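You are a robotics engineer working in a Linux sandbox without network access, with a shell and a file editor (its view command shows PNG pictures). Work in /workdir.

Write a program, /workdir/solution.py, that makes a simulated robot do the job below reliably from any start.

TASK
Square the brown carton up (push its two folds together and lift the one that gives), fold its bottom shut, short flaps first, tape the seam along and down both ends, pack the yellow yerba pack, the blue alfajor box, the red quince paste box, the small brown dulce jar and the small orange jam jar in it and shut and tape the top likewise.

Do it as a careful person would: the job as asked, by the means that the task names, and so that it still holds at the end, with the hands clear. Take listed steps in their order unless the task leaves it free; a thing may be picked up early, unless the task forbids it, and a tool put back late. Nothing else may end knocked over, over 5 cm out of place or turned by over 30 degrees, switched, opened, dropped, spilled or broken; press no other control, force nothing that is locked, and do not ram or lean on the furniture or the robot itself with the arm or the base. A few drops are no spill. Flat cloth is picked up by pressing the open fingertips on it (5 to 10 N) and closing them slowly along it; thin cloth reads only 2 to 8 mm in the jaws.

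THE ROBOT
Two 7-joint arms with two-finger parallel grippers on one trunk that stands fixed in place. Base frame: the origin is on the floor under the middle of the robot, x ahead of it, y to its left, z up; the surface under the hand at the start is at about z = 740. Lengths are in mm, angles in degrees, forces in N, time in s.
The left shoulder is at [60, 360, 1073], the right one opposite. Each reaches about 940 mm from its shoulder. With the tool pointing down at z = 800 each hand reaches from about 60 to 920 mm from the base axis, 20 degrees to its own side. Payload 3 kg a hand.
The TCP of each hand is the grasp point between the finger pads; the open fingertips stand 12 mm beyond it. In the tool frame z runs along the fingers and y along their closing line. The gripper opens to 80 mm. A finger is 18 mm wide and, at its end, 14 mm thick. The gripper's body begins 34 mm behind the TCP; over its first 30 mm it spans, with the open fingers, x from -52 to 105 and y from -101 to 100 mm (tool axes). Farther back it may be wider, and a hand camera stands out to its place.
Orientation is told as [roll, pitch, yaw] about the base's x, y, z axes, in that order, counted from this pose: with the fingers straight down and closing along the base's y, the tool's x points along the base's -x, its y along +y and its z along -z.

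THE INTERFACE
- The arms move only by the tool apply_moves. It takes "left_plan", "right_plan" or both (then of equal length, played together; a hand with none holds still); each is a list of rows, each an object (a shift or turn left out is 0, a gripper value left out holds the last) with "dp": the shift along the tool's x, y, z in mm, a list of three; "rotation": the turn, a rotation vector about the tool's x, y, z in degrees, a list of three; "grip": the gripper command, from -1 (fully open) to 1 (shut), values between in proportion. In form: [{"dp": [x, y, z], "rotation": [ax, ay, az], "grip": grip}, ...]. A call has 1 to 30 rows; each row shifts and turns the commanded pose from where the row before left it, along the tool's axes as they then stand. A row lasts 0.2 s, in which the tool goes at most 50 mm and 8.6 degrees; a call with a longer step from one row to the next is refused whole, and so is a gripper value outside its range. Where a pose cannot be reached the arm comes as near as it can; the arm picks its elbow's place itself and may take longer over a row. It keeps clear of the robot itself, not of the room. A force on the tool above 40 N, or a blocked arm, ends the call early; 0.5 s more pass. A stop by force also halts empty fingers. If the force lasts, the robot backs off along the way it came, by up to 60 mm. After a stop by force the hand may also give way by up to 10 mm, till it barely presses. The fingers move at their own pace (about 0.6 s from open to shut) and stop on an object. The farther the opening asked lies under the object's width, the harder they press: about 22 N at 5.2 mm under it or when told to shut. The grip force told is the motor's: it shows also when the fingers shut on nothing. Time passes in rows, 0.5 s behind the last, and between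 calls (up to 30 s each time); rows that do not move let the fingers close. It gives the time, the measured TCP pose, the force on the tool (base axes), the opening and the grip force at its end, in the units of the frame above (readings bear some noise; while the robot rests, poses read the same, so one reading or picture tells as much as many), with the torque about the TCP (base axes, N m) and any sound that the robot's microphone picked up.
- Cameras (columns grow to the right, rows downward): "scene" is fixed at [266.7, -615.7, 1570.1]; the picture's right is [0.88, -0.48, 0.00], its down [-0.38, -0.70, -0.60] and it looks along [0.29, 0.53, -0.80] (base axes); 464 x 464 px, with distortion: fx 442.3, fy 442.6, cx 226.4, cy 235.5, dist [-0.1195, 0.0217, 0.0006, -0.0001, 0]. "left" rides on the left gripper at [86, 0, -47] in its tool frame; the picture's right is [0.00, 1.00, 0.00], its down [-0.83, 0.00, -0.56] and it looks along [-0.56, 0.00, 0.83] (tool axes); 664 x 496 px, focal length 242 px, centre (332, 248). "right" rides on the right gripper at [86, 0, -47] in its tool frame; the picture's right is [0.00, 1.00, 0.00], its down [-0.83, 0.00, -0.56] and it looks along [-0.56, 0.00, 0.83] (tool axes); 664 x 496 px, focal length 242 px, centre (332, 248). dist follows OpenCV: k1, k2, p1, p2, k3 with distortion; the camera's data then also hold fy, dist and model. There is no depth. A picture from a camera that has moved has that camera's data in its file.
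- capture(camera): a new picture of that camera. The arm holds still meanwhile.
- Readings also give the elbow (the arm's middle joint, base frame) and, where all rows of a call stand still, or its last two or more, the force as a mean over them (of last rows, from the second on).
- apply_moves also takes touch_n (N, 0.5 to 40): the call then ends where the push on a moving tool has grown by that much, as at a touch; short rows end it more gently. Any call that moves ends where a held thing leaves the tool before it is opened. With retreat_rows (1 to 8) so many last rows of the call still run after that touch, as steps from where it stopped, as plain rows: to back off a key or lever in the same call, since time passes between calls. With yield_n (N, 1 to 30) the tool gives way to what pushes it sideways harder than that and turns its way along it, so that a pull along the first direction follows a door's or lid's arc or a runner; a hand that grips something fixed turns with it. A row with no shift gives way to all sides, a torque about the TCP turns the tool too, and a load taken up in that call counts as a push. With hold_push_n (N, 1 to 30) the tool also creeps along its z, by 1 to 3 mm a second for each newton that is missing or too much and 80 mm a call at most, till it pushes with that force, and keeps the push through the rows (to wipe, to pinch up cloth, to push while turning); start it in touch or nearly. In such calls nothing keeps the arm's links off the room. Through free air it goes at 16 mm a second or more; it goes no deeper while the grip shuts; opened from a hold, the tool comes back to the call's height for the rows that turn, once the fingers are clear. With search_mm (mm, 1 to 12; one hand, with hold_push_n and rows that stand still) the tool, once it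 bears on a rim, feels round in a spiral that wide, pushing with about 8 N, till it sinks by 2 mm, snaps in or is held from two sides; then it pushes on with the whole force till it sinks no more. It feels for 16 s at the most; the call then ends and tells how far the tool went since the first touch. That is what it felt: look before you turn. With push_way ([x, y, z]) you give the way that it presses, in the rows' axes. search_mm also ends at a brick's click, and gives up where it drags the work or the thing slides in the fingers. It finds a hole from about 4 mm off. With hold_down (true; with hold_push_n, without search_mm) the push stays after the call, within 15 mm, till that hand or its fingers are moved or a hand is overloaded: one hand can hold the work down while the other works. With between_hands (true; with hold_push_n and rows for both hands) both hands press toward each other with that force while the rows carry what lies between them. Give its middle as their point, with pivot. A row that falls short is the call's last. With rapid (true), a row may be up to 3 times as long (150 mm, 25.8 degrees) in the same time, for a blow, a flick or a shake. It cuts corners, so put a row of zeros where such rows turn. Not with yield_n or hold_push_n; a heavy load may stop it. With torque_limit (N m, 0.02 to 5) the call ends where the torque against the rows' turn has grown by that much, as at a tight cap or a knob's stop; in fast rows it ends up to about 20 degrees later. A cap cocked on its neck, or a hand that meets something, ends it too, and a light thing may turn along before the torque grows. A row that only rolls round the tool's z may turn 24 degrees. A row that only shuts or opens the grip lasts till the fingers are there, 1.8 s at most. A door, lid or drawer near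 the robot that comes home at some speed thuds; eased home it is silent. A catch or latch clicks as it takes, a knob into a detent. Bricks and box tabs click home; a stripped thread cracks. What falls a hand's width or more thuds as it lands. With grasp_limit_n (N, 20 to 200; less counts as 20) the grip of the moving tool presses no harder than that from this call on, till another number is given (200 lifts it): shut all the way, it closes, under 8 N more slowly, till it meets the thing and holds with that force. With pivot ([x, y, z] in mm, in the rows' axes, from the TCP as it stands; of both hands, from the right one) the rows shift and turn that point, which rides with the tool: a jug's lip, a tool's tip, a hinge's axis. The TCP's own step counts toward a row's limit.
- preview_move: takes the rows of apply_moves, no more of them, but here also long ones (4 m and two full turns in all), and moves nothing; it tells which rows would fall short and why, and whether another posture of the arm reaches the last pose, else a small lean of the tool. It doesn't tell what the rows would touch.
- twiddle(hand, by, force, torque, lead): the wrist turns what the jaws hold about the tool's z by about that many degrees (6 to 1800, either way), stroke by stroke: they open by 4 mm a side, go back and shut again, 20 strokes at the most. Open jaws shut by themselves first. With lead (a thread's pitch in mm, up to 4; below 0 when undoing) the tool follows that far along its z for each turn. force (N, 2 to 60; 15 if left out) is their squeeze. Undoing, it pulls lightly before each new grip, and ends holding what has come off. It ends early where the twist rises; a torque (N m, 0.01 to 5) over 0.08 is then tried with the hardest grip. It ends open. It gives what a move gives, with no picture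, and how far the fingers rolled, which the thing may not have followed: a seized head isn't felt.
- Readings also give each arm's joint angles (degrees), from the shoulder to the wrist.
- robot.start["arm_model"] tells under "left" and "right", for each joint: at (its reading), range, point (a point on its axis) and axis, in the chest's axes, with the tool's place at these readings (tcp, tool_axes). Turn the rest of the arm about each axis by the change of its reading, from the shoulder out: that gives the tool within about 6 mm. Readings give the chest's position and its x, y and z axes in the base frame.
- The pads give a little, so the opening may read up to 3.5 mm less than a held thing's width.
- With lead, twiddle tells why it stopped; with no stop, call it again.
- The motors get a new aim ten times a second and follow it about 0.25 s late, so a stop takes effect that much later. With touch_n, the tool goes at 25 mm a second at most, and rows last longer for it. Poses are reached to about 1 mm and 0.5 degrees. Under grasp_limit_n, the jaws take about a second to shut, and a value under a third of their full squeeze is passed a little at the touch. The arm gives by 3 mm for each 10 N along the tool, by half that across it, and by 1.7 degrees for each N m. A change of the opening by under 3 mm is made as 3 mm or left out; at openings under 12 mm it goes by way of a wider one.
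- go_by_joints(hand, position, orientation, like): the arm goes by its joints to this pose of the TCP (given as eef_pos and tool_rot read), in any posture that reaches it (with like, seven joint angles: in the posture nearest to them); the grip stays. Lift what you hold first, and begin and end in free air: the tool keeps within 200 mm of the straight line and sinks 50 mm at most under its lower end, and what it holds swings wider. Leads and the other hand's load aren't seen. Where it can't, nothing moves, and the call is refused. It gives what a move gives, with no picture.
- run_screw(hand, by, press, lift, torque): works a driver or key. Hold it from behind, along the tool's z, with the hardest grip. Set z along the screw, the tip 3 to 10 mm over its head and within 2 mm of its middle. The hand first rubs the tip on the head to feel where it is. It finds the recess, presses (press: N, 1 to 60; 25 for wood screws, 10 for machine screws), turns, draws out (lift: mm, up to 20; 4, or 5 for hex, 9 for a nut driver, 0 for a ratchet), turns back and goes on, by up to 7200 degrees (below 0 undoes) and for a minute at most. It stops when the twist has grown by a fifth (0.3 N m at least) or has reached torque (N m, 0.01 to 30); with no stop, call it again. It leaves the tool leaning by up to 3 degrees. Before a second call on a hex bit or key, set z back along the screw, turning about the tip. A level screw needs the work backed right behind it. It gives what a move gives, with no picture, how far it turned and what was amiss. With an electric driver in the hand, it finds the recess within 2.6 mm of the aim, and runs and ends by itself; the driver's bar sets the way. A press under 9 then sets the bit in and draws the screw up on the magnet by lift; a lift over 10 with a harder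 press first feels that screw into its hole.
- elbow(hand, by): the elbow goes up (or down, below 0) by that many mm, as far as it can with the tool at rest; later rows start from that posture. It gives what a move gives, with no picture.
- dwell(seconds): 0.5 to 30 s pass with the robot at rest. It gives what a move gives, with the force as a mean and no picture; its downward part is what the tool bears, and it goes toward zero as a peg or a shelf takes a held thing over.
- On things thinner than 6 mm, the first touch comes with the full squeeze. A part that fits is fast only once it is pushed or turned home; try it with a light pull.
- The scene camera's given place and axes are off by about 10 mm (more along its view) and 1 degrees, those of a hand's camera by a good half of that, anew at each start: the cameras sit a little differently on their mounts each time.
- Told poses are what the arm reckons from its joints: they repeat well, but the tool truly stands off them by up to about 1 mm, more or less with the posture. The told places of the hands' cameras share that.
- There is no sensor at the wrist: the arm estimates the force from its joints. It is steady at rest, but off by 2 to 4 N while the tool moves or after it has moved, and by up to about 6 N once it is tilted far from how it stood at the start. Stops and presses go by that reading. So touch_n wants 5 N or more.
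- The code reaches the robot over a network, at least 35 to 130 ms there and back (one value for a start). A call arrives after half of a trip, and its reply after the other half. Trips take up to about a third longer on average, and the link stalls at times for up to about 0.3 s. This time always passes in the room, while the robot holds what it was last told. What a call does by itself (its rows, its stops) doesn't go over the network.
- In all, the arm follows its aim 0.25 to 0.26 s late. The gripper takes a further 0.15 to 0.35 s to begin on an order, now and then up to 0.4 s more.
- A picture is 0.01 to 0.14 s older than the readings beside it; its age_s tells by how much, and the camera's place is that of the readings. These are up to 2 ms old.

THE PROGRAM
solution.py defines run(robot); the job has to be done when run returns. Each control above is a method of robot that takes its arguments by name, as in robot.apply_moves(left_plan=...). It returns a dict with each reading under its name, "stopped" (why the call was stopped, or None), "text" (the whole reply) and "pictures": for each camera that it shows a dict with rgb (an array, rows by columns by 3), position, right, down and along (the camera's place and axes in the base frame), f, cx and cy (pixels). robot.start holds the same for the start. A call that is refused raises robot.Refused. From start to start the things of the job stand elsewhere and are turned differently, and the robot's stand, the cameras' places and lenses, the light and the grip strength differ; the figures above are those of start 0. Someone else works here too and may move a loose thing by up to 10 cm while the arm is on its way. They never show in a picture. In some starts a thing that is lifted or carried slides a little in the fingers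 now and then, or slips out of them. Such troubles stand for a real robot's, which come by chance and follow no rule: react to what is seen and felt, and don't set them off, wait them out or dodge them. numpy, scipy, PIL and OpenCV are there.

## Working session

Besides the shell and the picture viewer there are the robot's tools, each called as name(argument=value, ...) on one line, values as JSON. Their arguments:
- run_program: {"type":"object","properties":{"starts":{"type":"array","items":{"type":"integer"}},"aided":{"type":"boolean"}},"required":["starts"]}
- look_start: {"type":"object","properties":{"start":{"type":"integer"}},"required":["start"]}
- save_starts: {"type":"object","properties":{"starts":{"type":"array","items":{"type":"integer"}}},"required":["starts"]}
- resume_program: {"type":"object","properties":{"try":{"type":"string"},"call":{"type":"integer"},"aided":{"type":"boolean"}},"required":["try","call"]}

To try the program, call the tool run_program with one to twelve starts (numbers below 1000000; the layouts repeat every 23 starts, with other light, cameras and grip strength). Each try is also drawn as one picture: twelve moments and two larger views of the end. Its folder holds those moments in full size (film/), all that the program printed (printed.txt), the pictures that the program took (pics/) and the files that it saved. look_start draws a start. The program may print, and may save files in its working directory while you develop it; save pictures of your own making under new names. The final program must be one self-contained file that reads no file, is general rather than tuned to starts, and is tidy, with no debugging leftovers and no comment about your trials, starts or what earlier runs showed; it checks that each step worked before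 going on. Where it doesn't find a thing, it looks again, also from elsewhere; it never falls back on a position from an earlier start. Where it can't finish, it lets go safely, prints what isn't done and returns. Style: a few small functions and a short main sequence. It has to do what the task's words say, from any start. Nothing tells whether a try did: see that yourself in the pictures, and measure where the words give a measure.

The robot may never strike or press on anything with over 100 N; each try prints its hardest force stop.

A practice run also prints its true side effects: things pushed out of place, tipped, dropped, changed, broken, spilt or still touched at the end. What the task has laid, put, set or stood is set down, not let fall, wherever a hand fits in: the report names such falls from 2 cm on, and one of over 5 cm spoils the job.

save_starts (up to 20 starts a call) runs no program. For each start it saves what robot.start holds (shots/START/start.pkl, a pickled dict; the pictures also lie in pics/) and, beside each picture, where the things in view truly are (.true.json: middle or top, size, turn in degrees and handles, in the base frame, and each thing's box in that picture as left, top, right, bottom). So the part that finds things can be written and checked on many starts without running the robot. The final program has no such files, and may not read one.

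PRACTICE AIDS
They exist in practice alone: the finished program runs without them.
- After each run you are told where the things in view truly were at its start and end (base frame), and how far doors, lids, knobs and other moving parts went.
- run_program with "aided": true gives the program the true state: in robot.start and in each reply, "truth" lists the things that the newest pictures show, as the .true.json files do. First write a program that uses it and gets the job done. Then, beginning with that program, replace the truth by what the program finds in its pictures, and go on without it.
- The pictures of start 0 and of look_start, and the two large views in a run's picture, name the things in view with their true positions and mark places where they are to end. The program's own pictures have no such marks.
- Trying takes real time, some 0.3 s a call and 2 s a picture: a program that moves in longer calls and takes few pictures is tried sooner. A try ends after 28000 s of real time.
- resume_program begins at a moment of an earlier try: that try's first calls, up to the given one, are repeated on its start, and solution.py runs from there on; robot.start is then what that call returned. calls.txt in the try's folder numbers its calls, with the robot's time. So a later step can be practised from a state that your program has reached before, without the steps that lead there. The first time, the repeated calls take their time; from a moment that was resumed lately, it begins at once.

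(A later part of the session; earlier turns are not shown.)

```bash
cd /workdir/dev && cat src/f_steps.py | head -420
```

```text
# ---------------------------------------------------------------- the steps

def scatter(xs, ys, yaws):
    """Places (x, y, yaw) to choose from, within these ranges."""
    return np.random.default_rng(0).uniform(*np.array([xs, ys, yaws]).T, (1200, 3))


def ease(scene, strokes, thing):
    """How much room strokes on a thing leave the arms and the hands; 14 is ample."""
    blocks, hands = scene.blocks(thing), np.vstack([swept(poses, HAND_BALLS) for poses in joined(strokes).values()])
    return min(best_courses(strokes, blocks)[0], least_gap(hands, blocks), 14)


def easiest(scene, choices, thing):
    return max(choices, key=lambda strokes: ease(scene, strokes, thing))


def squaring_site(scene):
    """Where the flat carton can be opened and taken up; the place where it lies is preferred."""
    here = np.array([*scene.carton.pose[:2, 3], heading(scene.carton.pose)])
    places = np.vstack([here, scatter((max(scene.edge + 70, 420), 700), (-330, -50), (-30, 30))])
    costs = 0.03 * norm((places - here) * [1, 1, 3]) + 8 * (np.arange(len(places)) > 0)
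    costs += 0.1 * np.maximum(510 - places[:, 0], 0)
    tube = shift(0, -slid(90))
    room = np.vstack([swept([shift(0, -slid(a))], skin(tube_parts(a)[:1])) for a in (2, 135)])
    tasks = [squaring_strokes(0), standing_up_strokes(tube, 80, tube @ rz(90))[:4]]
    return scene.choose_site(places, costs, tasks, room, skin(tube_parts(2)[:1]))


def make_room(scene):
    """Drags the flat carton to where it can be squared."""
    for _ in range(3):
        site = squaring_site(scene)
        if apart(site, scene.carton.pose) < 8:
            return
        strokes = drag_strokes(scene.carton.pose, site)
        scene.reach(strokes, 80)
        scene.rig.follow(strokes[:2])
        scene.rig.move(strokes[2][1], strokes[2][0], hold_push_n=11)
        scene.rig.follow(strokes[3:])
        scene.expect(site)


def square(scene):
    rig, carton = scene.rig, scene.carton
    scene.expect()
    if carton.shape[0] < 10:
        make_room(scene)
    if carton.shape[0] < 68:
        start = carton.shape[0] * (carton.shape[0] > 10)
        strokes = at(carton.pose, squaring_strokes(start))
        scene.reach(strokes, 80)
        rig.grip(['left'], 50)
        rig.follow(strokes[:4])
        rig.move(strokes[4][1], strokes[4][0], touch_n=8)
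        rig.follow(strokes[5:])
        scene.expect(carton.pose @ shift(0, slid(start) - slid(90)), shape=(80,))
    require(68 <= carton.shape[0] < 110, 'the carton has not stayed square')


def carry(scene, strokes, opening):
    """Makes turning strokes, once the hands feel the carton between them."""
    rig = scene.rig
    scene.reach(strokes, opening)
    rig.follow(strokes[:2])
    free = rig.force['left'] - rig.force['right']
    rig.follow(strokes[2:3])
    require(norm(rig.force['left'] - rig.force['right'] - free) > 6, 'the hands do not hold the carton')
    rig.follow(strokes[3:])


def stand_up(scene):
    carton = scene.carton
    places = scatter((max(scene.edge + 100, 450), 650), (-260, -80), (70, 100))
    costs = 0.03 * norm((places - [530, -170, 85]) * [1, 1, 3]) + 0.3 * np.maximum(scene.edge + 135 - places[:, 0], 0)
    tasks = [standing_up_strokes(rz(-90), 90, np.eye(4))[4:], bottom_ends_strokes()]
    site = scene.choose_site(places, costs, tasks, np.array([[0, 0, z, 150] for z in (30, 130)]))
    carry(scene, standing_up_strokes(carton.pose, carton.shape[0], site), 70)
    scene.expect(site, standing(BOTTOM_UP), (0, 0, 0, 0))


def edge_contrast(views, pose, yaw):
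    """The step in brightness where the free edge of a short bottom flap lies once it is folded in."""
    flaps = [pose @ rz(yaw) @ shift(0, 122, BOTTOM_UP - 3) @ rx(angle) for angle in range(70, 111, 2)]
    points = np.array([apply(flap, box(range(-40, 41, 10), [0], (75, 87))) for flap in flaps])
    light = np.log([pick(view.smooth, view.project(points)).sum(-1) + 0.03 for view in views])
    return np.median(light[..., ::2] - light[..., 1::2], -1).min(0).max()


def fold_bottom_ends(scene):
    carton = scene.carton
    strokes = at(carton.pose, bottom_ends_strokes())
    scene.reach(strokes, 80)
    scene.rig.follow(strokes)
    views = scene.expect(shape=(0, 0, 86, 86))
    contrast = min(edge_contrast(views, carton.pose, yaw) for yaw in (-90, 90))
    require(contrast > 0.25, 'a short bottom flap has not stayed down')
    carton.shape = *carton.shape[:2], 86, 86


def working_site(scene, height):
    """Where the upper flaps can be worked; the seam points at the right shoulder, which keeps the arms apart."""
    def bearing(places): return np.degrees(np.arctan2(places[:, 1] - SHOULDER[1], places[:, 0] - SHOULDER[0]))
    carton = scene.carton
    places = scatter((max(scene.edge + 102, 390), max(scene.edge + 140, 590)), (-300, -40), (-12, 22))
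    places[:, 2] += bearing(places)
    places[0] = *carton.pose[:2, 3], heading(carton.pose)
    costs = 0.02 * norm(places[:, :2] - [520, -160]) + 0.15 * np.maximum(scene.edge + 145 - places[:, 0], 0)
    costs += 0.03 * np.maximum(places[:, 2] - bearing(places) - 5, 0) ** 2 + 4 * (np.arange(len(places)) > 0)
    tasks = [taping_strokes(height)]
    if height == BOTTOM_UP:
        tasks, flaps = tasks + [bottom_sides_strokes()], (0, 0, 0, 0)
    else:
        sides, flaps = top_sides_strokes(), (-70, -70, 0, 0)
        tasks += [spreading_strokes(), top_ends_strokes() + sides[2:5:2], sides[:2],
                  *(packing_strokes(scene.things[name], PACKING[name][1][0]) for name in GOODS)]
        boxes = [thing for thing in scene.others() if thing.name in list(GOODS)[:3]]
        grasps = [block(thing.pose, (-35, 35), (-108, 108), (0, 300)) for thing in boxes]
        walls = skin([box((-126, 126), (-128, 128), [100])])
        costs -= [min(least_gap(swept([place(x, y, TABLE, yaw)], walls), grasps), 0) / 2 for x, y, yaw in places]
    guns = swept([pose @ inv(GUN_GRASP) for pose in joined(tasks[0])['right']], GUN_BALLS)
    room = np.vstack([guns, skin(standing(UPRIGHT)(*flaps))])
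    return scene.choose_site(places, costs, tasks, room, skin(carton.model(*carton.shape)[:1]))


def slide(scene, height):
    """Brings the standing carton to its working site."""
    rig, carton = scene.rig, scene.carton
    site = working_site(scene, height)
    if apart(site, carton.pose) < 8:
        return
    strokes = easiest(scene, [sliding_strokes(carton.pose, site, height, hand, side, camera)
                              for hand in HANDS for side in (1, -1) for camera in (0, 180)], carton)
    scene.reach(strokes, 45)
    rig.follow(strokes[:1])
    rig.grip(joined(strokes), 0, 20)
    rig.follow(strokes[1:2])
    rig.grip(joined(strokes), 30)
    rig.follow(strokes[2:])
    scene.expect(site)
    require(apart(carton.pose, site) < 30, 'the carton has not followed the hand')


def fold_bottom_sides(scene):
    strokes = at(scene.carton.pose, bottom_sides_strokes())
    scene.reach(strokes, 50)
    scene.rig.follow(strokes)
    scene.expect(shape=(53, 53, 88, 88))
    require(min(scene.carton.shape[:2]) > 35, 'a long bottom flap has not stayed folded')


def hover(scene, thing, hand, choose, opening, then=()):
    """Brings a hand over a thing, and makes sure that it is still there. Returns the chosen poses and details."""
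    thing.on_table = True
    for _ in range(5):
        (poses, *details), seen = choose(), thing.pose
        errand = [(40, {hand: poses})], opening, *scene.others(scene.things['leaflet'])
        scene.approach(*errand, then=then)
        scene.find(thing, [scene.look(hand)], [hand])
        if apart(thing.pose, seen) < 15:
            if apart(scene.rig.pose[hand], poses[0]) > 10:
                scene.approach(*errand, then=then)
            return [thing.pose @ inv(seen) @ pose for pose in poses], *details
    raise Trouble(f'the {thing.name} is not where it was seen')


def pick_up(scene, thing, hand, poses, width, body, limit):
    """Follows the poses, and shuts the fingers on the thing at the last but one."""
    rig, (grasp, lift) = scene.rig, inv(thing.pose) @ poses[-2:]
    rig.feel({hand: poses[:-1]}, 8)
    rig.grip([hand], 0, limit)
    require(-6 < rig.opening[hand] - width < 13, f'the fingers have missed the {thing.name}')
    scene.held[hand], rig.load[hand] = (thing, [grasp, lift], rig.opening[hand]), [swept([inv(grasp)], body)]
    thing.home, thing.on_table = thing.pose if thing.home is None else thing.home, False
    rig.move({hand: [raised(poses[-2], 10), poses[-1]]}, 20)


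def release(scene, hand):
    rig = scene.rig
    rig.grip([hand], rig.opening[hand] + (10 if hand == 'left' else 35))
    scene.held.pop(hand)[0].left_at, rig.load[hand] = rig.pose[hand], ()


def put_back(scene, hand):
    """Sets the held thing down at its home."""
    rig, (thing, poses, width) = scene.rig, scene.held[hand]
    *way, grasp = thing.home @ poses[::-1]
    rig.travel([(20, {hand: [*way, grasp]})], scene.blocks())
    rig.move({hand: way[1:]}, 8)
    rig.feel({hand: [raised(grasp, 22)]}, 8)
    rig.move({hand: [raised(grasp, -8)]}, 4, touch_n=6)
    rig.grip([hand], rig.opening[hand] + 10)
    rig.grip([hand], 0, 20)                     # straightens what has twisted in the fingers
    require(rig.opening[hand] > width - 6, f'the {thing.name} is not back in its place')
    release(scene, hand)
    thing.pose, thing.home, thing.on_table = thing.home, None, True
    rig.move({hand: [raised(grasp, 55), way[-1]]}, 25)


def lay_back(scene, gun, home):
    """Lays the gun on its plate again, at its home or a little nearer."""
    sites = [home @ shift(-nearer) for nearer in range(120, -41, -40)]
    strokes = easiest(scene, [laying_strokes(gun.boxes()[0][0], site, lean, camera, swing) for lean in (0, 16)
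                              for site in sites for camera in (0, 180) for swing in (1, -1)], gun)
    lifting, laying = inv(gun.pose) @ strokes[0][1]['right'], inv(home) @ strokes[2][1]['right'][::-1]
    poses, = hover(scene, gun, 'right', lambda: [list(gun.pose @ lifting)], 50, strokes[1:])
    pick_up(scene, gun, 'right', poses, 21, np.array([(-130, 0, z, 50) for z in (-50, -130, -210)]), 20)
    gun.home, scene.held['right'] = home, (gun, laying, scene.rig.opening['right'])
    scene.rig.follow(strokes[1:2])
    put_back(scene, 'right')


def recover_gun(scene):
    """Looks where and how the gun has landed after leaving the fingers, and lays it so that it can be taken."""
    for _ in range(3):
        upright = tape_gun()
        gun, _ = scene.identify([upright, tape_gun(overturned=True)])
        if gun is upright and ease(scene, fetching_strokes(gun.pose), gun) > 0:
            gun.home, scene.gun = scene.gun.home, gun
            return
        lay_back(scene, gun, scene.gun.home)
    raise Trouble('the tape gun does not stay on its plate')


def fetch_gun(scene, height):
    if scene.gun.home is not None:
        recover_gun(scene)
    gun, then = scene.gun, at(scene.carton.pose, taping_strokes(height))
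    poses, = hover(scene, gun, 'right', lambda: [joined(fetching_strokes(gun.pose))['right']], 55, then)
    pick_up(scene, gun, 'right', poses, 21, GUN_BALLS, 200)


def tape_shares(views, pose, height):
    """How much of the seam, and of the way down the near and the far end, is redder than the card on both sides."""
    def redder(view, line):
        rgb = pick(view.smooth, view.project(apply(pose, line[:, None] + box([0], (-44, 0, 44), [0])))) + 0.01
        red = np.log(rgb[..., 0] / rgb[..., 1])
        return red[:, 1] - red[:, ::2].max(1) > 0.05

    def share(line, normal):
        facing = [view for view in views if (apply(inv(pose), view.pose[:3, 3]) - line[0]) @ normal > 0]
        return np.mean(np.any([redder(view, line) for view in facing], 0))

    ends = [share(box([124 * side], [0], range(height - 30, height - 3, 2)), (side, 0, 0)) for side in (-1, 1)]
    return [share(box(range(-114, 115, 3), [0], [height + 4]), (0, 0, 1)), *ends]


def lay_tape(scene, height):
    """One strip; the left hand keeps the flaps down and the carton in its place."""
    rig, carton = scene.rig, scene.carton
    strokes = at(carton.pose, taping_strokes(height))
    scene.reach(strokes, 80)
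    rig.follow(strokes[1:3])
    press = max(30 - rig.reply['right_grip_force'], 0) / 2                      # a weak grip gives way more
    require(any('rip' in rig.follow(at(carton.pose, taping_strokes(height, press + more)[3:5])) for more in (0, 4, 8)),
            'the tape does not stick')
    rig.follow(strokes[5:6])
    rig.move(strokes[6][1], strokes[6][0], touch_n=7)
    longer = rig.pose['right'][2, 3] - strokes[6][1]['right'][0][2, 3] - 9.5     # the touch tells how the gun is held
    rig.follow(at(carton.pose, taping_strokes(height, press, longer))[7:])
    carton.shape = 90, 90, 90, 90


def is_taped(scene, height):
    """Whether tape holds the flaps shut, along the seam and down both ends. Glare can hide it in some views."""
    carton, views = scene.carton, scene.expect()
    for turn in (0, -35, 25) if min(carton.shape[:2]) > 78 else ():
        views += scene.watch(carton, turn=turn) if turn else []
        seam, *ends = tape_shares(views, carton.pose, height)
        if seam > 0.93 and min(ends) > 0.7:
            return True
    return False


def tape(scene, height):
    """Tapes the upper flaps, unless an earlier attempt has done so, and puts the gun back."""
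    if min(scene.carton.shape[:2]) <= 78 or not is_taped(scene, height):
        fetch_gun(scene, height)
        lay_tape(scene, height)
        put_back(scene, 'right')
        require(is_taped(scene, height), 'no tape holds the flaps along the seam and down both ends')
    elif scene.gun.home is not None:            # it has slipped out on its way back
        fetch_gun(scene, height)
        put_back(scene, 'right')


def shift_for_flip(scene):
    """Brings the taped carton to where both hands can turn it over."""
    carton = scene.carton
    places = scatter((max(scene.edge + 102, 420), max(scene.edge + 150, 600)), (-260, -100), (-10, 20))
    places[0] = *carton.pose[:2, 3], heading(carton.pose)
    costs = 0.02 * norm(places[:, :2] - places[0, :2]) + 0.15 * np.maximum(scene.edge + 145 - places[:, 0], 0)
    walls, centre = skin(carton.model(*carton.shape)[:1]), shift(0, 0, BOTTOM_UP / 2)
    room = swept([raised(centre, 78) @ ry(turn) @ inv(centre) for turn in range(0, 181, 30)], walls)
    site = scene.choose_site(places, costs + 4 * (np.arange(len(places)) > 0), [flipping_strokes()], room, walls)
    if apart(site, carton.pose) > 8:
        strokes = easiest(scene, [shifting_strokes(carton.pose, site, diagonal, camera)
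                                  for diagonal in (1, -1) for camera in (0, 180)], carton)
        scene.reach(strokes, 80)
        scene.rig.follow(strokes)
        scene.expect(site)
        require(apart(carton.pose, site) < 30, 'the carton has not followed the hands')


def flip(scene):
    carton = scene.carton
    carry(scene, at(carton.pose, flipping_strokes()), 50)
    views = scene.expect(None, standing(UPRIGHT), (0, 0, 0, 0))
    if tape_shares(views, carton.pose, BOTTOM_UP)[0] > 0.7:
        carton.model, carton.shape = standing(BOTTOM_UP), (90, 90, 90, 90)
        raise Trouble('the carton is still bottom up')


def spread(scene):
    strokes = at(scene.carton.pose, spreading_strokes())
    scene.reach(strokes, 50)
    scene.rig.follow(strokes)
    scene.expect(shape=(-32, -32, 0, 0))
    require(max(scene.carton.shape[:2]) < -20, 'a long top flap has not stayed out of the way')


def hand_round(width):
    """The balls of a hand that is opened round something of this width."""
    fingers = [(0, side * (width / 2 + 15), z, 10) for side in (-1, 1) for z in (3, -15)]
    return np.vstack([HAND_BALLS[HAND_BALLS[:, 2] < -20], fingers])


def choose_grasp(scene, thing):
    """The best way to take a good for packing: the hand's poses, the hold in the carton, and whether it is easy."""
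    length, width, height = thing.size
    hand, found = hand_round(width), []
    for rank, hold in enumerate(PACKING[thing.name][1]):
        inside = best_courses(at(scene.carton.pose, packing_strokes(thing, hold)), [])[0]
        for yaw in range(0, 360, 180 if length > width else 20):
            for lean in range(-30, 31, 6):
                z = TRAY_FLOOR + height - GRIP_DEPTH - abs(lean) / 4
                grasp = thing.pose @ place(0, 0, z, yaw) @ rx(lean) @ ry(hold[1]) @ DOWN
                poses = [grasp @ shift(0, 0, -75), grasp, shift(-20, 10, 110) @ grasp]
                room = 10 + 2 * least_gap(swept(poses[:2], hand), scene.blocks(thing, scene.things['tray']))
                easy = room > 6 and abs(lean) <= 12
                found.append((min(inside, room, 20), abs(lean) / 2 + 1.5 * rank, poses, hold, easy))
    best, chosen = -999, None
    for hope, cost, poses, hold, easy in sorted(found, key=lambda f: f[1] - f[0]):
        margin = margin_of('left', poses) if hope - cost > best else -999
        if min(hope, margin) - cost > best:
            best, chosen = min(hope, margin) - cost, (poses, hold, easy and margin > 6)
    return chosen


def take(scene, thing):
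    """Picks a good up with the left hand. Returns the hold for the carton."""
    length, width, height = thing.size
    poses, hold, _ = hover(scene, thing, 'left', lambda: choose_grasp(scene, thing), width + 18)
    body = np.array([(side * (length - width) / 2, 0, TRAY_FLOOR + height / 2, 40) for side in (-1, 0, 1)])
    pick_up(scene, thing, 'left', poses, width - 2, body, 20)
    return hold


def move_aside(scene, jar, thing):
    """Sets a jar on a spot of the tray that is in reach and has room for it and the hand, far from the thing."""
    def merit(home):
        hand = swept(home @ poses, hand_round(jar.size[1]))
        gap = least_gap(np.vstack([hand, [*home[:2, 3], TABLE + 40, 30]]), scene.blocks(tray, table=False))
        return 10 * min(gap, 25) + norm(home[:3, 3] - thing.pose[:3, 3])

    take(scene, jar)
    tray, poses = scene.things['tray'], scene.held['left'][1]
    spots = [shift(*spot) for spot in apply(tray.pose, box(range(-55, 56, 10), range(-105, 106, 10), [0]))]
    reachable = (home for home in sorted(spots, key=merit, reverse=True) if margin_of('left', list(home @ poses)) > 0)
    jar.home = next(reachable, jar.home)
    put_back(scene, 'left')


def draw_in(scene, thing):
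    """Draws a good towards the middle of the tray, as far as the way is free."""
    rig, tray, (length, width, _) = scene.rig, scene.things['tray'], thing.size
    poses, *_ = hover(scene, thing, 'left', lambda: choose_grasp(scene, thing), width + 26)
    body, way = skin([box((-length / 2, length / 2), (-width / 2 - 15, width / 2 + 15), [30])]), np.eye(4)
    for share in np.linspace(0.1, 1, 10):
        farther = shift(*share * (tray.middle() - thing.middle())[:2])
        if least_gap(swept([farther @ thing.pose], body), scene.blocks(thing, tray, table=False)) < 3:
            break
        way = farther
    rig.feel({'left': poses[:2]}, 8)
    rig.grip(['left'], 0, 20)
    rig.move({'left': [raised(poses[1], 5), raised(way @ poses[1], 5), way @ poses[1]]}, 10)
    rig.grip(['left'], width + 26)
    rig.move({'left': [way @ poses[0]]}, 18)
    thing.pose = way @ thing.pose


def jars_beside(scene, thing):
    """The standing jars next to a thing, from left to right."""
    jars = [jar for jar in scene.others(thing) if not jar.turn and norm(jar.middle() - thing.middle()) < 110]
    return sorted(jars, key=lambda jar: -jar.middle()[1])


def clear_the_way(scene, thing):
    """While a good is hard to take, the jars next to it are moved aside, and then it is drawn in."""
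    for jar in jars_beside(scene, thing):
        if not choose_grasp(scene, thing)[2]:
            move_aside(scene, jar, thing)
    if not choose_grasp(scene, thing)[2] and 40 < norm((thing.middle() - scene.things['tray'].middle())[:2]) < 160:
        draw_in(scene, thing)


def facing_lid(views, jar):
    """The pose of a lying jar with x towards its lid, which is redder than the jam and paler than the dulce."""
    def redness(pose):
        band = apply(pose @ LYING, [(-25 * cos(a), 25 * sin(a), TRAY_FLOOR + 62.5) for a in range(-40, 41, 8)])
        rgb = np.vstack([pick(view.smooth, view.project(band))[pick(view.hidden, view.project(band), 1) == 0]
                         for view in views]) + 0.01
        return np.median(rgb[:, 0] / rgb[:, 1])

    return (max if jar.name == 'jam jar' else min)(jar.pose, jar.pose @ rz(180), key=redness)


def right_jar(scene, jar, views):
```

```bash
cd /workdir/dev && sed -n 420,570p src/f_steps.py; cat /tmp/r5.py; cat b.sh fin.sh
```

```text
def right_jar(scene, jar, views):
    """Takes a lying jar by its neck and stands it on the tray; failing that, it is laid there another way round."""
    def left(poses): return [(20, {'left': list(poses)})]

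    def choose():
        start = facing_lid(views, jar) @ LYING
        options = [(righting_poses(start, grasp), grasp, upright) for grasp, upright in NECK_GRASPS]
        return max(options, key=lambda option: min(ease(scene, left(option[0]), jar), 4 if option[2] else 0))

    for other in jars_beside(scene, jar):
        if ease(scene, left(choose()[0]), jar) < 4:
            move_aside(scene, other, jar)
    poses, grasp, upright = hover(scene, jar, 'left', choose, 72)
    pick_up(scene, jar, 'left', poses, 47, np.array([[0, 0, TRAY_FLOOR + 25, 42]]), 20)
    grasp = grasp if upright else LYING @ grasp
    poses, yaws = [grasp, raised(grasp, 110)], range(0, 360, 30) if upright else (180, 210, 150)
    spots = apply(scene.things['tray'].pose, box((0, -45, 45), (0, -50, 50, -95, 95), [0]))
    jar.home = max((place(*spot, yaw) for spot in spots for yaw in yaws),
                   key=lambda home: ease(scene, left(home @ poses), jar))
    scene.held['left'] = jar, poses, scene.rig.opening['left']
    put_back(scene, 'left')


def recover_good(scene, name):
    """Looks where and how a good lies after a mishap. A jar that has fallen over is stood up."""
    for _ in range(4):
        thing, views = scene.identify([good(name), good(name, toppled=True)])
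        if thing.colour == GOODS[name][0]:
            return
        right_jar(scene, thing, views)
    raise Trouble(f'the {name} does not stay upright')


def seen_inside(view, pose, thing):
    """How well the best patch in the carton shows the top of this good."""
    colour, (_, width, height) = GOODS[thing.name][0], thing.size
    xs, colour = (range(-5, 36, 5), 'shaded ' + colour) if 'jar' in thing.name else (range(-100, 101, 5), colour)
    patches = box(xs, range(-60, 61, 5), [3.5 + height])[:, None] + drum(0, 0, min(width / 2 - 8, 14), [0])
    return pick(view.likeness(colour), view.project(apply(pose, patches))).mean(1).max()


def is_packed(scene, thing):
    scene.rig.grip(['left'], 80)
    views = [scene.look(hand) for hand in HANDS]
    scene.find(scene.carton, views)
    return seen_inside(views[0], scene.carton.pose, thing) > 0.58


def shove(scene, name, hold):
    """Pushes a box on to its place in the carton, where the hand is too wide to set it down."""
    for strokes in shoving_strokes(name, hold):
        scene.rig.grip(['left'], 0)
        scene.rig.follow(at(scene.carton.pose, strokes))
        for share in (0.5, 1, 0.5):
            scene.rig.grip(['left'], share * PACKING[name][3])


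def pack(scene, name):
    rig, carton, thing = scene.rig, scene.carton, scene.things[name]
    if thing.left_at is not None and not thing.on_table and norm((thing.left_at - carton.pose)[:2, 3]) < 130:
        scene.approach(at(carton.pose, [(30, {'left': [slot(0, 270, 0, 0, 18, -1)]})]), 80)
        if is_packed(scene, thing):             # in an earlier attempt
            return
    if name in scene.begun or not thing.on_table:
        recover_good(scene, name)
    scene.begun.add(name)
    thing = scene.things[name]
    clear_the_way(scene, thing)
    hold = take(scene, thing)
    strokes = at(carton.pose, packing_strokes(thing, hold))
    flap = block(carton.pose @ shift(0, 82, UPRIGHT) @ rx(carton.shape[0]), (-118, 118), (-2, 2), (0, 81), -10)
    rig.travel(strokes, scene.blocks(), [flap, *scene.blocks(carton)])          # the wrist comes close to the left flap
    rig.feel(strokes[0][1], 10, 15)
    rig.move(strokes[1][1], 3, touch_n=6)
    require(rig.opening['left'] > thing.size[1] - 10, f'the {name} has left the fingers')
    release(scene, 'left')
    rig.follow(strokes[2:3])
    if PACKING[name][2]:
        shove(scene, name, hold)
    rig.follow(strokes[3:])
    require(is_packed(scene, thing), f'the {name} is not in the carton')


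def fold_top(scene):
    rig, carton = scene.rig, scene.carton
    scene.expect()
    ends, sides = at(carton.pose, top_ends_strokes()), at(carton.pose, top_sides_strokes())
    scene.reach(ends + sides[2:5:2], 80)
    rig.follow(ends)
    scene.approach([(20, {'left': [rig.aim['left']]})] + sides, 50, carton, kept=['left'])
    rig.follow(sides[:4])
    rig.grip(['left'], 50)
    rig.follow(sides[4:])
    scene.expect(shape=(50, 50, 60, 60))
    require(min(carton.shape[:2]) > 25, 'a long top flap has not stayed folded')


STEPS = [('look round', Scene.survey), ('square the carton', square), ('stand it bottom up', stand_up),
         ('fold the short bottom flaps', fold_bottom_ends), ('slide it round', slide, BOTTOM_UP),
         ('fold the long bottom flaps', fold_bottom_sides), ('tape the bottom', tape, BOTTOM_UP),
         ('set it straight', shift_for_flip), ('turn it upright', flip),
         ('slide it into reach', slide, UPRIGHT), ('open the top', spread),
         *((f'pack the {name}', pack, name) for name in GOODS), ('shut the top', fold_top),
         ('tape the top', tape, UPRIGHT)]


def let_go(scene):
    """Puts back what the hands still hold, and takes them up from the work."""
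    rig = scene.rig
    rig.rest(1)
    for hand in HANDS:
        if hand in scene.held and rig.opening[hand] < scene.held[hand][2] - 6:
            release(scene, hand)
        if hand not in scene.held:
            rig.grip([hand], max(rig.opening[hand] + 10, 30))
            rig.move({hand: [rig.pose[hand] @ shift(0, 0, -20)]}, 10)
    for hand in HANDS:
        rig.nudge([hand], (0, 0, np.clip(TABLE + 300 - rig.pose[hand][2, 3], 0, 200)), step=15)
    for hand in list(scene.held):
        put_back(scene, hand)


def succeeds(scene, name, step, *details):
    """Tries a step up to seven times; after a failure the hands let go and the carton is looked at anew."""
    for attempt in range(7):
        try:
            if attempt:
                let_go(scene)
            if attempt and scene.carton.on_table:
                scene.expect()
            step(scene, *details)
            return True
        except (Trouble, scene.rig.robot.Refused) as trouble:
            print(f'Trying to {name}: {trouble}.')
    return False


def run(robot):
    scene = Scene(Rig(robot))
    for k, step in enumerate(STEPS):
        if not succeeds(scene, *step):
            succeeds(scene, 'let go', let_go)
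            print('Not done:', ', '.join(name for name, *_ in STEPS[k:]))
            return
    print('The carton is packed and taped.')
IN_HAND = False
def show(spy, tag, name):
    spy.capture(camera='scene'); t = spy.T[TRUE[name]]; log('OBJ', spy.n, tag, name, t['centre'], t['yaw'], t['tilt'], t['foot_top_z'], 'age', spy.n - spy.seen[TRUE[name]])
def topple(scene, thing, rng):
    rig, tray = scene.rig, scene.things['tray']; clear_the_way(scene, thing); take(scene, thing); jar = 'jar' in thing.name
    for _ in range(600):
        x, y = rng.uniform(-1, 1, 2) * (65, 115)
        p = tray.pose @ place(x, y, 75 if jar else 80, rng.uniform(0, 360)) @ (ry(-55) if jar else rx(rng.choice([-54, 54]))) @ DOWN
        poses = [raised(p, 110), p]; B = scene.blocks(tray)
        if margin_of('left', poses, B) > 5 and least_gap(swept([p], HAND_BALLS), B) > 5 and least_gap(swept([p], np.array([[0, 0, 30, 42.]])), scene.blocks(tray, table=False)) > 0: break
    rig.travel([(20, {'left': poses})], scene.blocks()); rig.move({'left': [p]}, 20); release(scene, 'left'); rig.grip(['left'], 80); rig.rest(2); rig.move({'left': [p @ shift(0, 0, -50), raised(p, 180)]}, 20)
_pack, _tape, _put_back, DONE = pack, tape, put_back, set()
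def pack(scene, name):
    if name not in DONE and name in list(GOODS)[2:]:
        thing = scene.things[name]; DONE.add(name)
        if thing.on_table:
            topple(scene, thing, np.random.default_rng(int(thing.pose[0, 3] * 10))); show(scene.rig.robot, 'toppled', name); raise Trouble('toppled on purpose')
    _pack(scene, name); show(scene.rig.robot, 'packed', name)
def tape(scene, height):
    if height not in DONE: DONE.add(height); scene.drop = height == BOTTOM_UP
    _tape(scene, height)
def put_back(scene, hand):
    if hand == 'right' and getattr(scene, 'drop', False):
        scene.drop = False; scene.force = True; rig, home = scene.rig, scene.gun.home; rng = np.random.default_rng(int(home[0, 3] * 10)); best = None
        for _ in range(300):
            p = shift(*rng.uniform((0, -110), (160, 20))) @ home @ rz(rng.uniform(-120, 120)); g = raised(p @ GUN_GRASP, 25); B = swept([p], GUN_BALLS)
            if B[:, 0].min() > scene.edge + 60 and B[:, 1].min() > scene.table[:, 1].min() + 50 and least_gap(B, scene.blocks(table=False)) > 30 and margin_of('right', [raised(g, 100), g], scene.blocks()) > 2:
                v = ease(scene, fetching_strokes(p), scene.gun)
                if best is None or v < best[0]: best = v, g
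        g = best[1]; rig.travel([(20, {hand: [raised(g, 100), g]})], scene.blocks()); rig.move({hand: [g]}, 20); rig.grip([hand], 45); rig.rest(1); rig.move({hand: [raised(g, 100)]}, 20); rig.grip([hand], 0); log('DROP', best[0]); show(rig.robot, 'dropped', 'tape gun')
        raise Trouble('dropped on purpose')
    _put_back(scene, hand)
_identify, _ease, _ls, _rj = Scene.identify, ease, laying_strokes, right_jar
def identify(self, forms):
    self.qs = []
    try: r = _identify(self, forms)
    finally: log('Q', forms[0].name, self.qs)
    log('ID', forms.index(r[0]), np.round([*r[0].pose[:2, 3], heading(r[0].pose)])); show(self.rig.robot, 'identified', forms[0].name)
    return r
Scene.identify = identify
def ease(scene, strokes, thing):
    if getattr(scene, 'force', False) and thing.name == 'tape gun' and len(strokes) == 1: scene.force = False; return -1
    return _ease(scene, strokes, thing)
def laying_strokes(start, end, lean, camera, swing): return _ls(start, end, 16 - lean, camera, swing)
def right_jar(scene, jar, views):
    log('LID', round(heading(facing_lid(views, jar)))); _rj(scene, jar, views)
STEPS = [(n, tape if s is _tape else pack if s is _pack else s, *d) for n, s, *d in STEPS]
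#!/bin/bash
# b.sh [run step [last]] : dev build, optionally resuming
cd /workdir/dev/src; cat a_base.py b_cam.py c_things.py d_scene.py e_plans.py f_steps.py x_dev.py > /workdir/solution.py
if [ -n "$1" ] && [ "$1" != "-" ]; then f=$(ls -d /workdir/runs/$1*)/state$2.pkl; echo "RESUME = '$(base64 -w0 $f)'" >> /workdir/solution.py; python3 -c "import pickle;print('$(basename $(dirname $f))','call',pickle.load(open('$f','rb'))['n'])"; fi
if [ -n "$3" ]; then echo "LAST = $3" >> /workdir/solution.py; fi
python3 -c "compile(open('/workdir/solution.py').read(),'s','exec')"
#!/bin/bash
cd /workdir/dev/src; cat a_base.py b_cam.py c_things.py d_scene.py e_plans.py f_steps.py > /workdir/solution.py
python3 -c "compile(open('/workdir/solution.py').read(),'s','exec')"; wc -l /workdir/solution.py; md5sum /workdir/solution.py
```

```bash
cd /workdir/dev && cat src/a_base.py
```

```text
"""Squares a flat carton, shuts and tapes its bottom, packs five goods in it, and shuts and tapes its top.

The things are found by fitting models of them to the hand cameras' pictures. Each step is a set of strokes in the
carton's frame; a model of the arms chooses the site and the postures for them, and the way there. STEPS, at the
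end, lists the job. Every step checks its result, and is tried again if that is wanting.
"""
import re

import cv2
import numpy as np
from scipy.optimize import least_squares
from scipy.spatial.transform import Rotation

HANDS = ('left', 'right')


class Trouble(Exception):
    """A step did not work."""


def require(condition, complaint):
    if not condition:
        raise Trouble(complaint)


# ---------------------------------------------------------------- poses (4 x 4, mm and degrees)

def shift(x=0.0, y=0.0, z=0.0):
    pose = np.eye(4)
    pose[:3, 3] = x, y, z
    return pose


def spin(vector):
    pose = np.eye(4)
    pose[:3, :3] = Rotation.from_rotvec(vector, degrees=True).as_matrix()
    return pose


def rx(a): return spin([a, 0, 0])
def ry(a): return spin([0, a, 0])
def rz(a): return spin([0, 0, a])
def sin(a): return np.sin(np.radians(a))
def cos(a): return np.cos(np.radians(a))
def inv(pose): return np.linalg.inv(pose)
def norm(v): return np.linalg.norm(v, axis=-1)
def unit(v): return v / norm(v)[..., None]
def dot(a, b): return (a * b).sum(-1)
def wrap(a, period=360): return (a + period / 2) % period - period / 2
def heading(pose): return np.degrees(np.arctan2(pose[1, 0], pose[0, 0]))
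def rotvec(pose): return Rotation.from_matrix(pose[:3, :3]).as_rotvec(degrees=True)
def apply(pose, points): return np.asarray(points, float) @ pose[:3, :3].T + pose[:3, 3]
def place(x, y, z, yaw): return shift(x, y, z) @ rz(yaw)
def raised(pose, height): return shift(0, 0, height) @ pose
def apart(a, b): return norm(a[:3, 3] - b[:3, 3]) + 2 * norm(rotvec(inv(a) @ b))


DOWN = ry(180)                      # fingers down, closing along y, camera towards -x
MIRROR = np.diag([1.0, -1.0, 1.0, 1.0])


def blend(a, b, f):
    pose = a @ spin(f * rotvec(inv(a) @ b))
    pose[:3, 3] = a[:3, 3] + f * (b[:3, 3] - a[:3, 3])
    return pose


def refine(plan, step, turn):
    """Splits the legs of a plan {hand: poses} evenly, for all its hands alike."""
    out = {hand: [poses[0]] for hand, poses in plan.items()}
    for k in range(1, len(next(iter(plan.values())))):
        legs = [inv(poses[k - 1]) @ poses[k] for poses in plan.values()]
        n = int(max(max(norm(leg[:3, 3]) / step, norm(rotvec(leg)) / turn) for leg in legs)) + 1
        for hand, poses in plan.items():
            out[hand] += [blend(poses[k - 1], poses[k], i / n) for i in range(1, n + 1)]
    return out


def pair(frames, poses):
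    """The left hand takes these poses in these frames, the right one their mirror images."""
    frames = frames if isinstance(frames, list) else [frames] * len(poses)
    return {'left': [f @ p for f, p in zip(frames, poses)],
            'right': [f @ MIRROR @ p @ MIRROR for f, p in zip(frames, poses)]}


def part(plan, start, stop=None):
    return {hand: poses[start:stop] for hand, poses in plan.items()}


def at(frame, strokes):
    """Puts strokes, which are pairs of a step length and a plan, into a frame."""
    return [(step, {hand: [frame @ pose for pose in poses] for hand, poses in plan.items()}) for step, plan in strokes]


def joined(strokes):
    """All poses of the strokes, as one plan."""
    plan = {hand: [pose for _, plan in strokes for pose in plan.get(hand, ())] for hand in HANDS}
    return {hand: poses for hand, poses in plan.items() if poses}


# ---------------------------------------------------------------- the arms

SHOULDER = np.array([60.0, -360.0, 1073.0])         # of the right arm; the left is its mirror image
LOW = np.array([-164, -99, -164, 6, -164, -33, -209.0])
HIGH = np.array([164, 99, 164, 174, 164, 179, 119.0])
AXES = [2, 1, 2, 1, 2, 1, 2]                        # of the joints, each in its own frame
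OFFSETS = (0, 0), (0, 0), (0, 0), (82.5, 316), (-82.5, 384), (0, 0), (-88, 207)     # x and z from the joint before
# balls (x, y, z, radius) that cover the arm, each in the frame of a joint, and those of the hand in the tool's frame
ARM_LINKS = [0, 0, 2, 2, 3, 3, 4, 4, 4, 4, 4, 5, 5]
ARM_BALLS = np.array([(0, 80, 0, 75), (0, -80, 0, 75), (0, 0, 156, 62), (0, 0, 236, 62), (0, 50, 0, 62),
                      (0, -50, 0, 62), (0, 0, -320, 58), (0, 0, -250, 58), (2, 62, -158, 38), (2, 64, -85, 46),
                      (2, 78, 0, 53), (0, -24, -19, 52), (-81, 0, -36, 48)], float)
HAND_BALLS = np.array([(0, 0, -193, 46), (0, 0, -132, 45), (86, 0, -70, 21), (50, 0, -88, 14), (-35, 0, -62, 18),
                       *((0, y, z, 24) for y in (-78, -39, 0, 39, 78) for z in (-57, -85)),
                       *((0, y, -8, 18) for y in (-40, 0, 40))], float)
ELBOW, FOREARM, HAND = 4, 8, len(ARM_BALLS)         # where these parts begin among all the balls


def other_hand(hand):
    return HANDS[hand == 'left']


def sided(hand, pose):
    """Mirrors a pose of the left hand into one of the right hand, and back."""
    return MIRROR @ pose @ MIRROR if hand == 'left' else pose


def joint_frames(q):
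    """The frames of the right arm's joints for rows of joint angles; the last one is the tool's."""
    frames = [shift(*SHOULDER)]
    for axis, (x, z), c, s in zip(AXES, OFFSETS, cos(q.T), sin(q.T)):
        step, a, b = np.tile(shift(x, 0, z), (len(q), 1, 1)), (axis + 1) % 3, (axis + 2) % 3
        step[:, a, a], step[:, a, b], step[:, b, a], step[:, b, b] = c, -s, s, c
        frames.append(frames[-1] @ step)
    return np.stack(frames[1:], 1)


def postures(hand, pose):
    """The joint angles that reach a pose, for many values of the last joint."""
    def angle(a, b, axis): return np.degrees(np.arctan2(dot(np.cross(a, b), axis), dot(a, b)))
    x, y, z, p = sided(hand, pose)[:3].T
    q7 = np.arange(LOW[6] + 1, HIGH[6], 3.0)
    offset = np.outer(cos(q7), x) - np.outer(sin(q7), y)
    a6 = np.cross(z, offset)
    reach = p - 207 * z + 88 * offset - SHOULDER
    r, upper, fore = norm(reach), np.hypot(316, 82.5), np.hypot(384, 82.5)
    bend1, bend2 = np.arctan2(82.5, 316), np.arctan2(82.5, 384)
    found = []
    with np.errstate(invalid='ignore'):
        q4 = 180 + np.degrees(bend1 + bend2 - np.arccos((upper ** 2 + fore ** 2 - r ** 2) / (2 * upper * fore)))
        along = unit(reach - a6 * dot(reach, a6)[:, None])
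        c = np.cos(np.arccos((fore ** 2 + r ** 2 - upper ** 2) / (2 * fore * r)) + bend2) * r / dot(reach, along)
        for sign in (1, -1):
            a5 = along * c[:, None] + sign * np.cross(a6, along) * np.sqrt(1 - c * c)[:, None]
            a4 = unit(np.cross(reach, a5))
            a3 = a5 * cos(q4)[:, None] - np.cross(a4, a5) * sin(q4)[:, None]
            for front in (1, -1):
                q1 = np.degrees(np.arctan2(front * a3[:, 1], front * a3[:, 0]))
                a2 = np.column_stack([-sin(q1), cos(q1), 0 * q1])
                found.append(np.column_stack([q1, front * np.degrees(np.arccos(a3[:, 2])), angle(a2, a4, a3), q4,
                                              angle(a4, a6, a5), angle(a5, z[None], a6), q7]))
        q = np.vstack(found)
        return q[((q > LOW) & (q < HIGH)).all(1) & (np.abs(q[:, 0]) < 115)]


def joint_courses(hand, q, poses):
    """How the arm follows poses from rows of joint angles: with the least motion, shying from the joints' ends."""
    course = []
    for pose in poses:
        goal = sided(hand, pose)
        for shyness in (0.5, 0):
            frames = joint_frames(q)
            tool, axes = frames[:, -1], frames[:, range(7), :3, AXES].swapaxes(0, 1)
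            rates = np.dstack([np.radians(np.cross(axes, tool[:, None, :3, 3] - frames[..., :3, 3])), axes])
            turn = np.degrees(np.cross(tool[:, :3, :3], goal[:3, :3], axis=-2).sum(-1)) / 2
            push = shyness * (np.clip(q, LOW + 16, HIGH - 16) - q)
            error = np.hstack([goal[:3, 3] - tool[:, :3, 3], turn]) - (push[..., None] * rates).sum(1)
            weights = np.linalg.solve(rates.swapaxes(1, 2) @ rates + 1e-4 * np.eye(6), error[..., None])
            q = q + push + (rates @ weights)[..., 0]
        course.append(q)
    return np.stack(course, 1)


def balls(hand, q, load=()):
    """Balls that cover an arm, its hand and the load, for any array of postures: centres and radii."""
    local = np.vstack([ARM_BALLS, HAND_BALLS, *load])
    frames = joint_frames(q.reshape(-1, 7))[:, ARM_LINKS + [6] * (len(local) - HAND)]
    side = np.array([1, -1 if hand == 'left' else 1, 1])
    local[HAND:, :3] *= side
    centres = (frames[..., :3, :3] @ local[:, :3, None])[..., 0] + frames[..., :3, 3]
    return (centres * side).reshape(*q.shape[:-1], -1, 3), local[:, 3]


def ball_gaps(centres, radii, others, sizes):
    """The gaps between each of some balls and each of the others."""
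    squares = dot(centres, centres)[..., None] + dot(others, others)[..., None, :]
    return np.sqrt(np.abs(squares - 2 * centres @ others.swapaxes(-1, -2))) - radii[:, None] - sizes


def shoulder_gap(centres, radii):
    """How near an arm comes to its own shoulder."""
    return ball_gaps(centres[..., FOREARM:, :], radii[FOREARM:], centres[..., :2, :], radii[:2]).min((-2, -1))


def block(pose, xs, ys, zs, pad=0):
    """An obstacle: a box in the given frame, padded all round."""
    low, high = np.array([xs, ys, zs], float).T
    return inv(pose @ shift(*(low + high) / 2)), (high - low) / 2, pad


def clearance(points, radii, blocks):
    """The least gap between each row of balls and the obstacles."""
    columns = points.reshape(-1, 3).T.copy()
    gap = np.full(columns.shape[1], 1e3)
    for to_local, half, pad in blocks:
        d = np.abs(to_local[:3, :3] @ columns + to_local[:3, 3:]) - half[:, None]
        gap = np.minimum(gap, np.sqrt((np.maximum(d, 0) ** 2).sum(0)) + np.minimum(d.max(0), 0) - pad)
    return (gap.reshape(points.shape[:-1]) - radii).min(-1)


BODY = [block(np.eye(4), (-200, 140), (-450, 450), (0, 760)),
        *(block(np.eye(4), (60, 60), (y, y), (740, 1073), 115) for y in (-360, 360))]


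def timeline(strokes):
    """The poses of the hands side by side; a hand that has no part in a stroke waits."""
    line = {hand: poses[:1] for hand, poses in joined(strokes).items()}
    for _, plan in strokes:
        for hand, poses in line.items():
            poses += plan.get(hand, poses[-1:] * len(next(iter(plan.values()))))
    return refine(line, 60, 12)


def rate_courses(hand, courses, poses, blocks):
    """For each course of an arm: its margin to joint ends, jerks and obstacles, its awkwardness, and its balls."""
    centres, radii = balls(hand, courses)
    short = norm(centres[:, :, HAND] - [apply(pose, HAND_BALLS[0, :3]) for pose in poses])
    elbow = centres[:, :, ELBOW:ELBOW + 2, 2].mean(2)
    jerk = np.abs(np.diff(courses, axis=1, prepend=courses[:, :1])).max(2)
    margins = [np.minimum(courses - LOW, HIGH - courses).min(2), courses[..., 3] - 35, 36 - 0.8 * jerk,
               (elbow - 1000) / 4, 40 - 4 * short, 2 * shoulder_gap(centres, radii) - 14,
               clearance(centres[:, :, ELBOW:HAND], radii[ELBOW:HAND], blocks + BODY) - 8]
    cost = (1400 - elbow.mean(1)) / 60 + 0.01 * np.abs(courses[..., :3]).sum(2).mean(1)
    return np.min(margins, (0, 2)), cost, centres, radii


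def best_courses(strokes, blocks, now=None, kept=()):
    """The arms' postures along strokes with the widest margin, also to each other: (margin, {hand: postures}).

    Only the first posture can be chosen, and not even that for the kept hands, which go on from where they are now.
    """
    courses, rated, chosen = {}, {}, {}
    for hand, poses in timeline(strokes).items():
        starts = now[hand][None] if hand in kept else postures(hand, poses[0])
        if not len(starts):
            return -99, {}
        courses[hand] = joint_courses(hand, starts[::len(starts) // 60 + 1], poses)
        rated[hand] = rate_courses(hand, courses[hand], poses, blocks)
    margins = {}
    for hand in list(courses) * len(courses):
        (margin, cost, centres, radii), other = rated[hand], other_hand(hand)
        if other in chosen:
            gaps = ball_gaps(centres, radii, rated[other][2][chosen[other]], radii)
            gaps[..., HAND:, HAND:] = 99            # how near the hands come is the strokes' own affair
            margin = np.minimum(margin, gaps.min((1, 2, 3)) - 12)
        if now:
            cost = cost + 0.012 * np.abs(courses[hand][:, 0] - now[hand]).max(1)
        chosen[hand] = (np.minimum(margin, 17 + margin / 10) - cost).argmax()
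        margins[hand] = margin[chosen[hand]]
    return min(margins.values()), {hand: courses[hand][k] for hand, k in chosen.items()}


def margin_of(hand, poses, blocks=()):
    """How easily one arm follows these poses; below zero it cannot."""
    return best_courses([(40, {hand: poses})], list(blocks))[0]


def swept(poses, local):
    """The balls that ride with a frame, at all of its poses."""
    return np.vstack([np.column_stack([apply(pose, local[:, :3]), local[:, 3]]) for pose in poses])


def least_gap(spheres, blocks):
    return clearance(spheres[:, :3], spheres[:, 3], blocks)


OUTWARD = {'left': np.array([0, 40, 15]), 'right': np.array([0, -40, 15])}


class Rig:
    """The robot: readings, straight moves and planned travel."""

    def __init__(self, robot):
        self.robot = robot
        self.load = {hand: () for hand in HANDS}
        self.read(robot.start)
        self.aim = dict(self.pose)

    def read(self, reply):
        self.reply = reply
        self.pose = {hand: shift(*reply[hand + '_eef_pos']) @ rz(yaw) @ ry(pitch) @ rx(roll) @ DOWN
                     for hand in HANDS for roll, pitch, yaw in [reply[hand + '_tool_rot']]}
        self.q, self.force, self.opening = ({hand: np.array(reply[f'{hand}_{key}'], float) for hand in HANDS}
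                                            for key in ('joint angles', 'wrist_force', 'opening'))
        return reply

    def move(self, plan, step=40, **options):
        """Follows {hand: poses} in straight legs. Returns what was heard; a touch (touch_n) ends it early."""
        heard, hitches, turn = '', 0, np.clip(step / 4, 2, 7)
        while any(plan.values()):
            path = refine({hand: [self.aim[hand], *poses] for hand, poses in plan.items()}, step, turn)
            rows, plan = {}, part(path, 31)
            for hand, poses in part(path, 0, 31).items():
                legs = [inv(a) @ b for a, b in zip(poses, poses[1:])]
                rows[hand + '_plan'] = [{'dp': leg[:3, 3].tolist(), 'rotation': rotvec(leg).tolist()} for leg in legs]
                self.aim[hand] = poses[-1]
            reply = self.read(self.robot.apply_moves(**rows, **options))
            heard += ''.join(line for line in reply['text'].splitlines() if line.startswith('heard'))
            errors = [inv(self.aim[hand]) @ self.pose[hand] for hand in plan]
            if reply['stopped'] or any(norm(e[:3, 3]) > 18 or norm(rotvec(e)) > 8 for e in errors):
                self.aim = dict(self.pose)
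                hitch = re.search(r'row (\d+).*blocked', reply['stopped'] or '')
                if hitch and hitches < 2:           # an arm that is slow in changing its posture also counts as blocked
                    plan, hitches = part(path, int(hitch[1])), hitches + 1
                elif reply['stopped'] and 'touch_n' in options:
                    break
                else:
                    raise Trouble(reply['stopped'] or 'an arm fell short of its aim')
        return heard

    def feel(self, plan, step, force=10):
        """Moves gently, where nothing should be met."""
        self.move(plan, step, touch_n=force)
        require(not self.reply['stopped'], self.reply['stopped'])

    def follow(self, strokes):
        return ''.join(self.move(plan, step) for step, plan in strokes)

    def nudge(self, hands, offset, **options):
        """Shifts hands along the base's axes."""
        return self.move({hand: [shift(*offset) @ self.aim[hand]] for hand in hands}, **options)

    def grip(self, hands, opening, limit=200):
        rows = {hand + '_plan': [{'grip': float(np.clip(1 - opening / 40, -1, 1))}] for hand in hands}
        self.read(self.robot.apply_moves(**rows, grasp_limit_n=limit))

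    def rest(self, seconds):
        self.read(self.robot.dwell(seconds=seconds))

    def gaps(self, hand, q, blocks=()):
        """The least gaps to the obstacles and to the other arm, for rows of joint angles."""
        other = other_hand(hand)
        centres, radii = balls(hand, q, self.load[hand])
        between = ball_gaps(centres, radii, *balls(other, self.q[other], self.load[other]))
        around = clearance(centres[:, ELBOW:], radii[ELBOW:], [*blocks, *BODY])
        return np.minimum(around, shoulder_gap(centres, radii) + 15), between.min((1, 2))

    def route(self, hand, goal, blocks, distance):
        """Joint angles along a free way to the goal, if there is one: two trees grow towards each other."""
        start, rng = self.q[hand], np.random.default_rng(distance)
        ends = list(zip((start, goal), *self.gaps(hand, np.array([start, goal]), blocks)))

        def advance(a, b):
            way = np.linspace(a, b, int(np.abs(b - a).max() / 2.5) + 2)
            need = np.min([np.array(gaps)[:, None] - 3 + np.abs(way - end).max(1) / 2 for end, *gaps in ends], 0)
            free = (np.array(self.gaps(hand, way, blocks)) > np.minimum(need, [[35], [distance]])).all(0)
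            return b if free.all() else way[max(free.argmin() - 2, 0)]

        trees = [[start]], [[goal]]
        for attempt in range(1500):
            target = start + (goal - start) * rng.random() + rng.normal(0, min(attempt, 10 + attempt / 20), 7)
            target = np.clip(target, LOW + 8, HIGH - 8)
            for tree in trees[::-1] if attempt % 2 else trees:
                path = tree[norm(np.array([p[-1] for p in tree]) - target).argmin()]
                target = advance(path[-1], target)
                tree.append(path + [target])
            if norm(trees[0][-1][-1] - trees[1][-1][-1]) == 0:
                stops, way = trees[0][-1][1:] + trees[1][-1][-2::-1], [start]
                while stops:
                    k = max([0] + [k for k, stop in enumerate(stops) if advance(way[-1], stop) is stop])
                    way += list(np.linspace(way[-1], stops[k], int(np.abs(stops[k] - way[-1]).max() / 35) + 2)[1:])
                    stops = stops[k + 1:]
                return way[1:]
        return []

    def step_aside(self, hand, course, distance):
        """Takes a hand up and outwards till its arm is that far from these postures of the other arm."""
        for _ in range(5):
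            if self.gaps(other_hand(hand), course)[1].min() < distance:
                self.nudge([hand], OUTWARD[hand])

    def go_near(self, hand, q, pose, blocks):
        """Goes by the joints to a pose in the given posture, or as near to it as the other arm allows."""
        stops = joint_courses(hand, q[None], [shift(*k * OUTWARD[hand]) @ pose for k in range(7)])[0]
        for distance, nearest in ((45, 0), (70, 2), (95, 4)):
            self.step_aside(hand, self.q[other_hand(hand)][None], distance)
            goal = stops[max(np.argmax(self.gaps(hand, stops)[1] > distance), nearest)]
            way = self.route(hand, goal, blocks, distance)
            if way and all(self.hop(hand, stop) for stop in way):
                return
        raise Trouble(f'the {hand} arm finds no free way')

    def go_straight(self, hand, strokes, blocks, work):
        """Goes to where the strokes begin without a change of posture, if that suits them and the way is free."""
        ends = self.aim[hand], joined(strokes)[hand][0]
        for top in (0, *(max(end[2, 3] for end in ends) + extra for extra in (0, 70))):
            stops = [raised(end, max(top - end[2, 3], 0)) for end in ends] + [ends[1]]
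            way = refine({hand: [ends[0], *stops]}, 30, 8)
            margin, courses = best_courses([(40, way)], blocks, self.q, [hand])
            course, gaps = courses[hand], self.gaps(hand, courses[hand], blocks)[0]
            margin = min(margin, best_courses(strokes, work, {**self.q, hand: course[-1]}, [hand])[0])
            if margin > 2 and gaps.min() > min(gaps[0], gaps[-1], 25) - 5:
                self.step_aside(other_hand(hand), course, 45)
                if self.gaps(hand, course)[1].min() > 25:
                    self.move({hand: stops}, 30)
                    return True
        return False

    def travel(self, strokes, blocks, work=None, kept=(), then=()):
        """Goes round the blocks to where the strokes begin.

        The postures suit the strokes, the blocks at work and, if they can, the strokes that are to follow then.
        """
        work, plan = blocks if work is None else work, joined(strokes)
        there = [hand for hand in plan
                 if hand in kept or (self.load[hand] and self.go_straight(hand, strokes, blocks, work))]
        for kept, wanted, enough in ((there, then, 3), (there, (), -8), (kept, (), -8)):
            margin, courses = best_courses([*strokes, *wanted], work, self.q, kept)
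            if margin > enough:
                break
        require(margin > -8, 'a place is out of reach')
        for hand, poses in timeline(strokes).items():
            if other_hand(hand) not in plan:
                self.step_aside(other_hand(hand), courses[hand][:len(poses)], 45)
        first = {hand: poses[:1] for hand, poses in plan.items() if hand not in kept}
        for hand, (pose,) in first.items():
            self.go_near(hand, courses[hand][0], pose, blocks)
        self.move(first)

    def hop(self, hand, q):
        """Goes by the joints to a posture. Returns whether the robot agreed to."""
        pose = sided(hand, joint_frames(q[None])[0, -1])
        r = (pose @ DOWN)[:3, :3]
        yaw = np.degrees(np.arctan2(r[1, 0], r[0, 0]))
        r = rz(-yaw)[:3, :3] @ r
        angles = [np.degrees(np.arctan2(-r[1, 2], r[1, 1])), np.degrees(np.arctan2(-r[2, 0], r[0, 0])), yaw]
        try:
            reply = self.read(self.robot.go_by_joints(hand=hand, position=pose[:3, 3].tolist(),
                                                      orientation=[float(a) for a in angles], like=q.tolist()))
        except self.robot.Refused:
            return False
        self.aim[hand] = self.pose[hand] if reply['stopped'] else pose
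        if reply['stopped']:
            raise Trouble(reply['stopped'])
        return True
```

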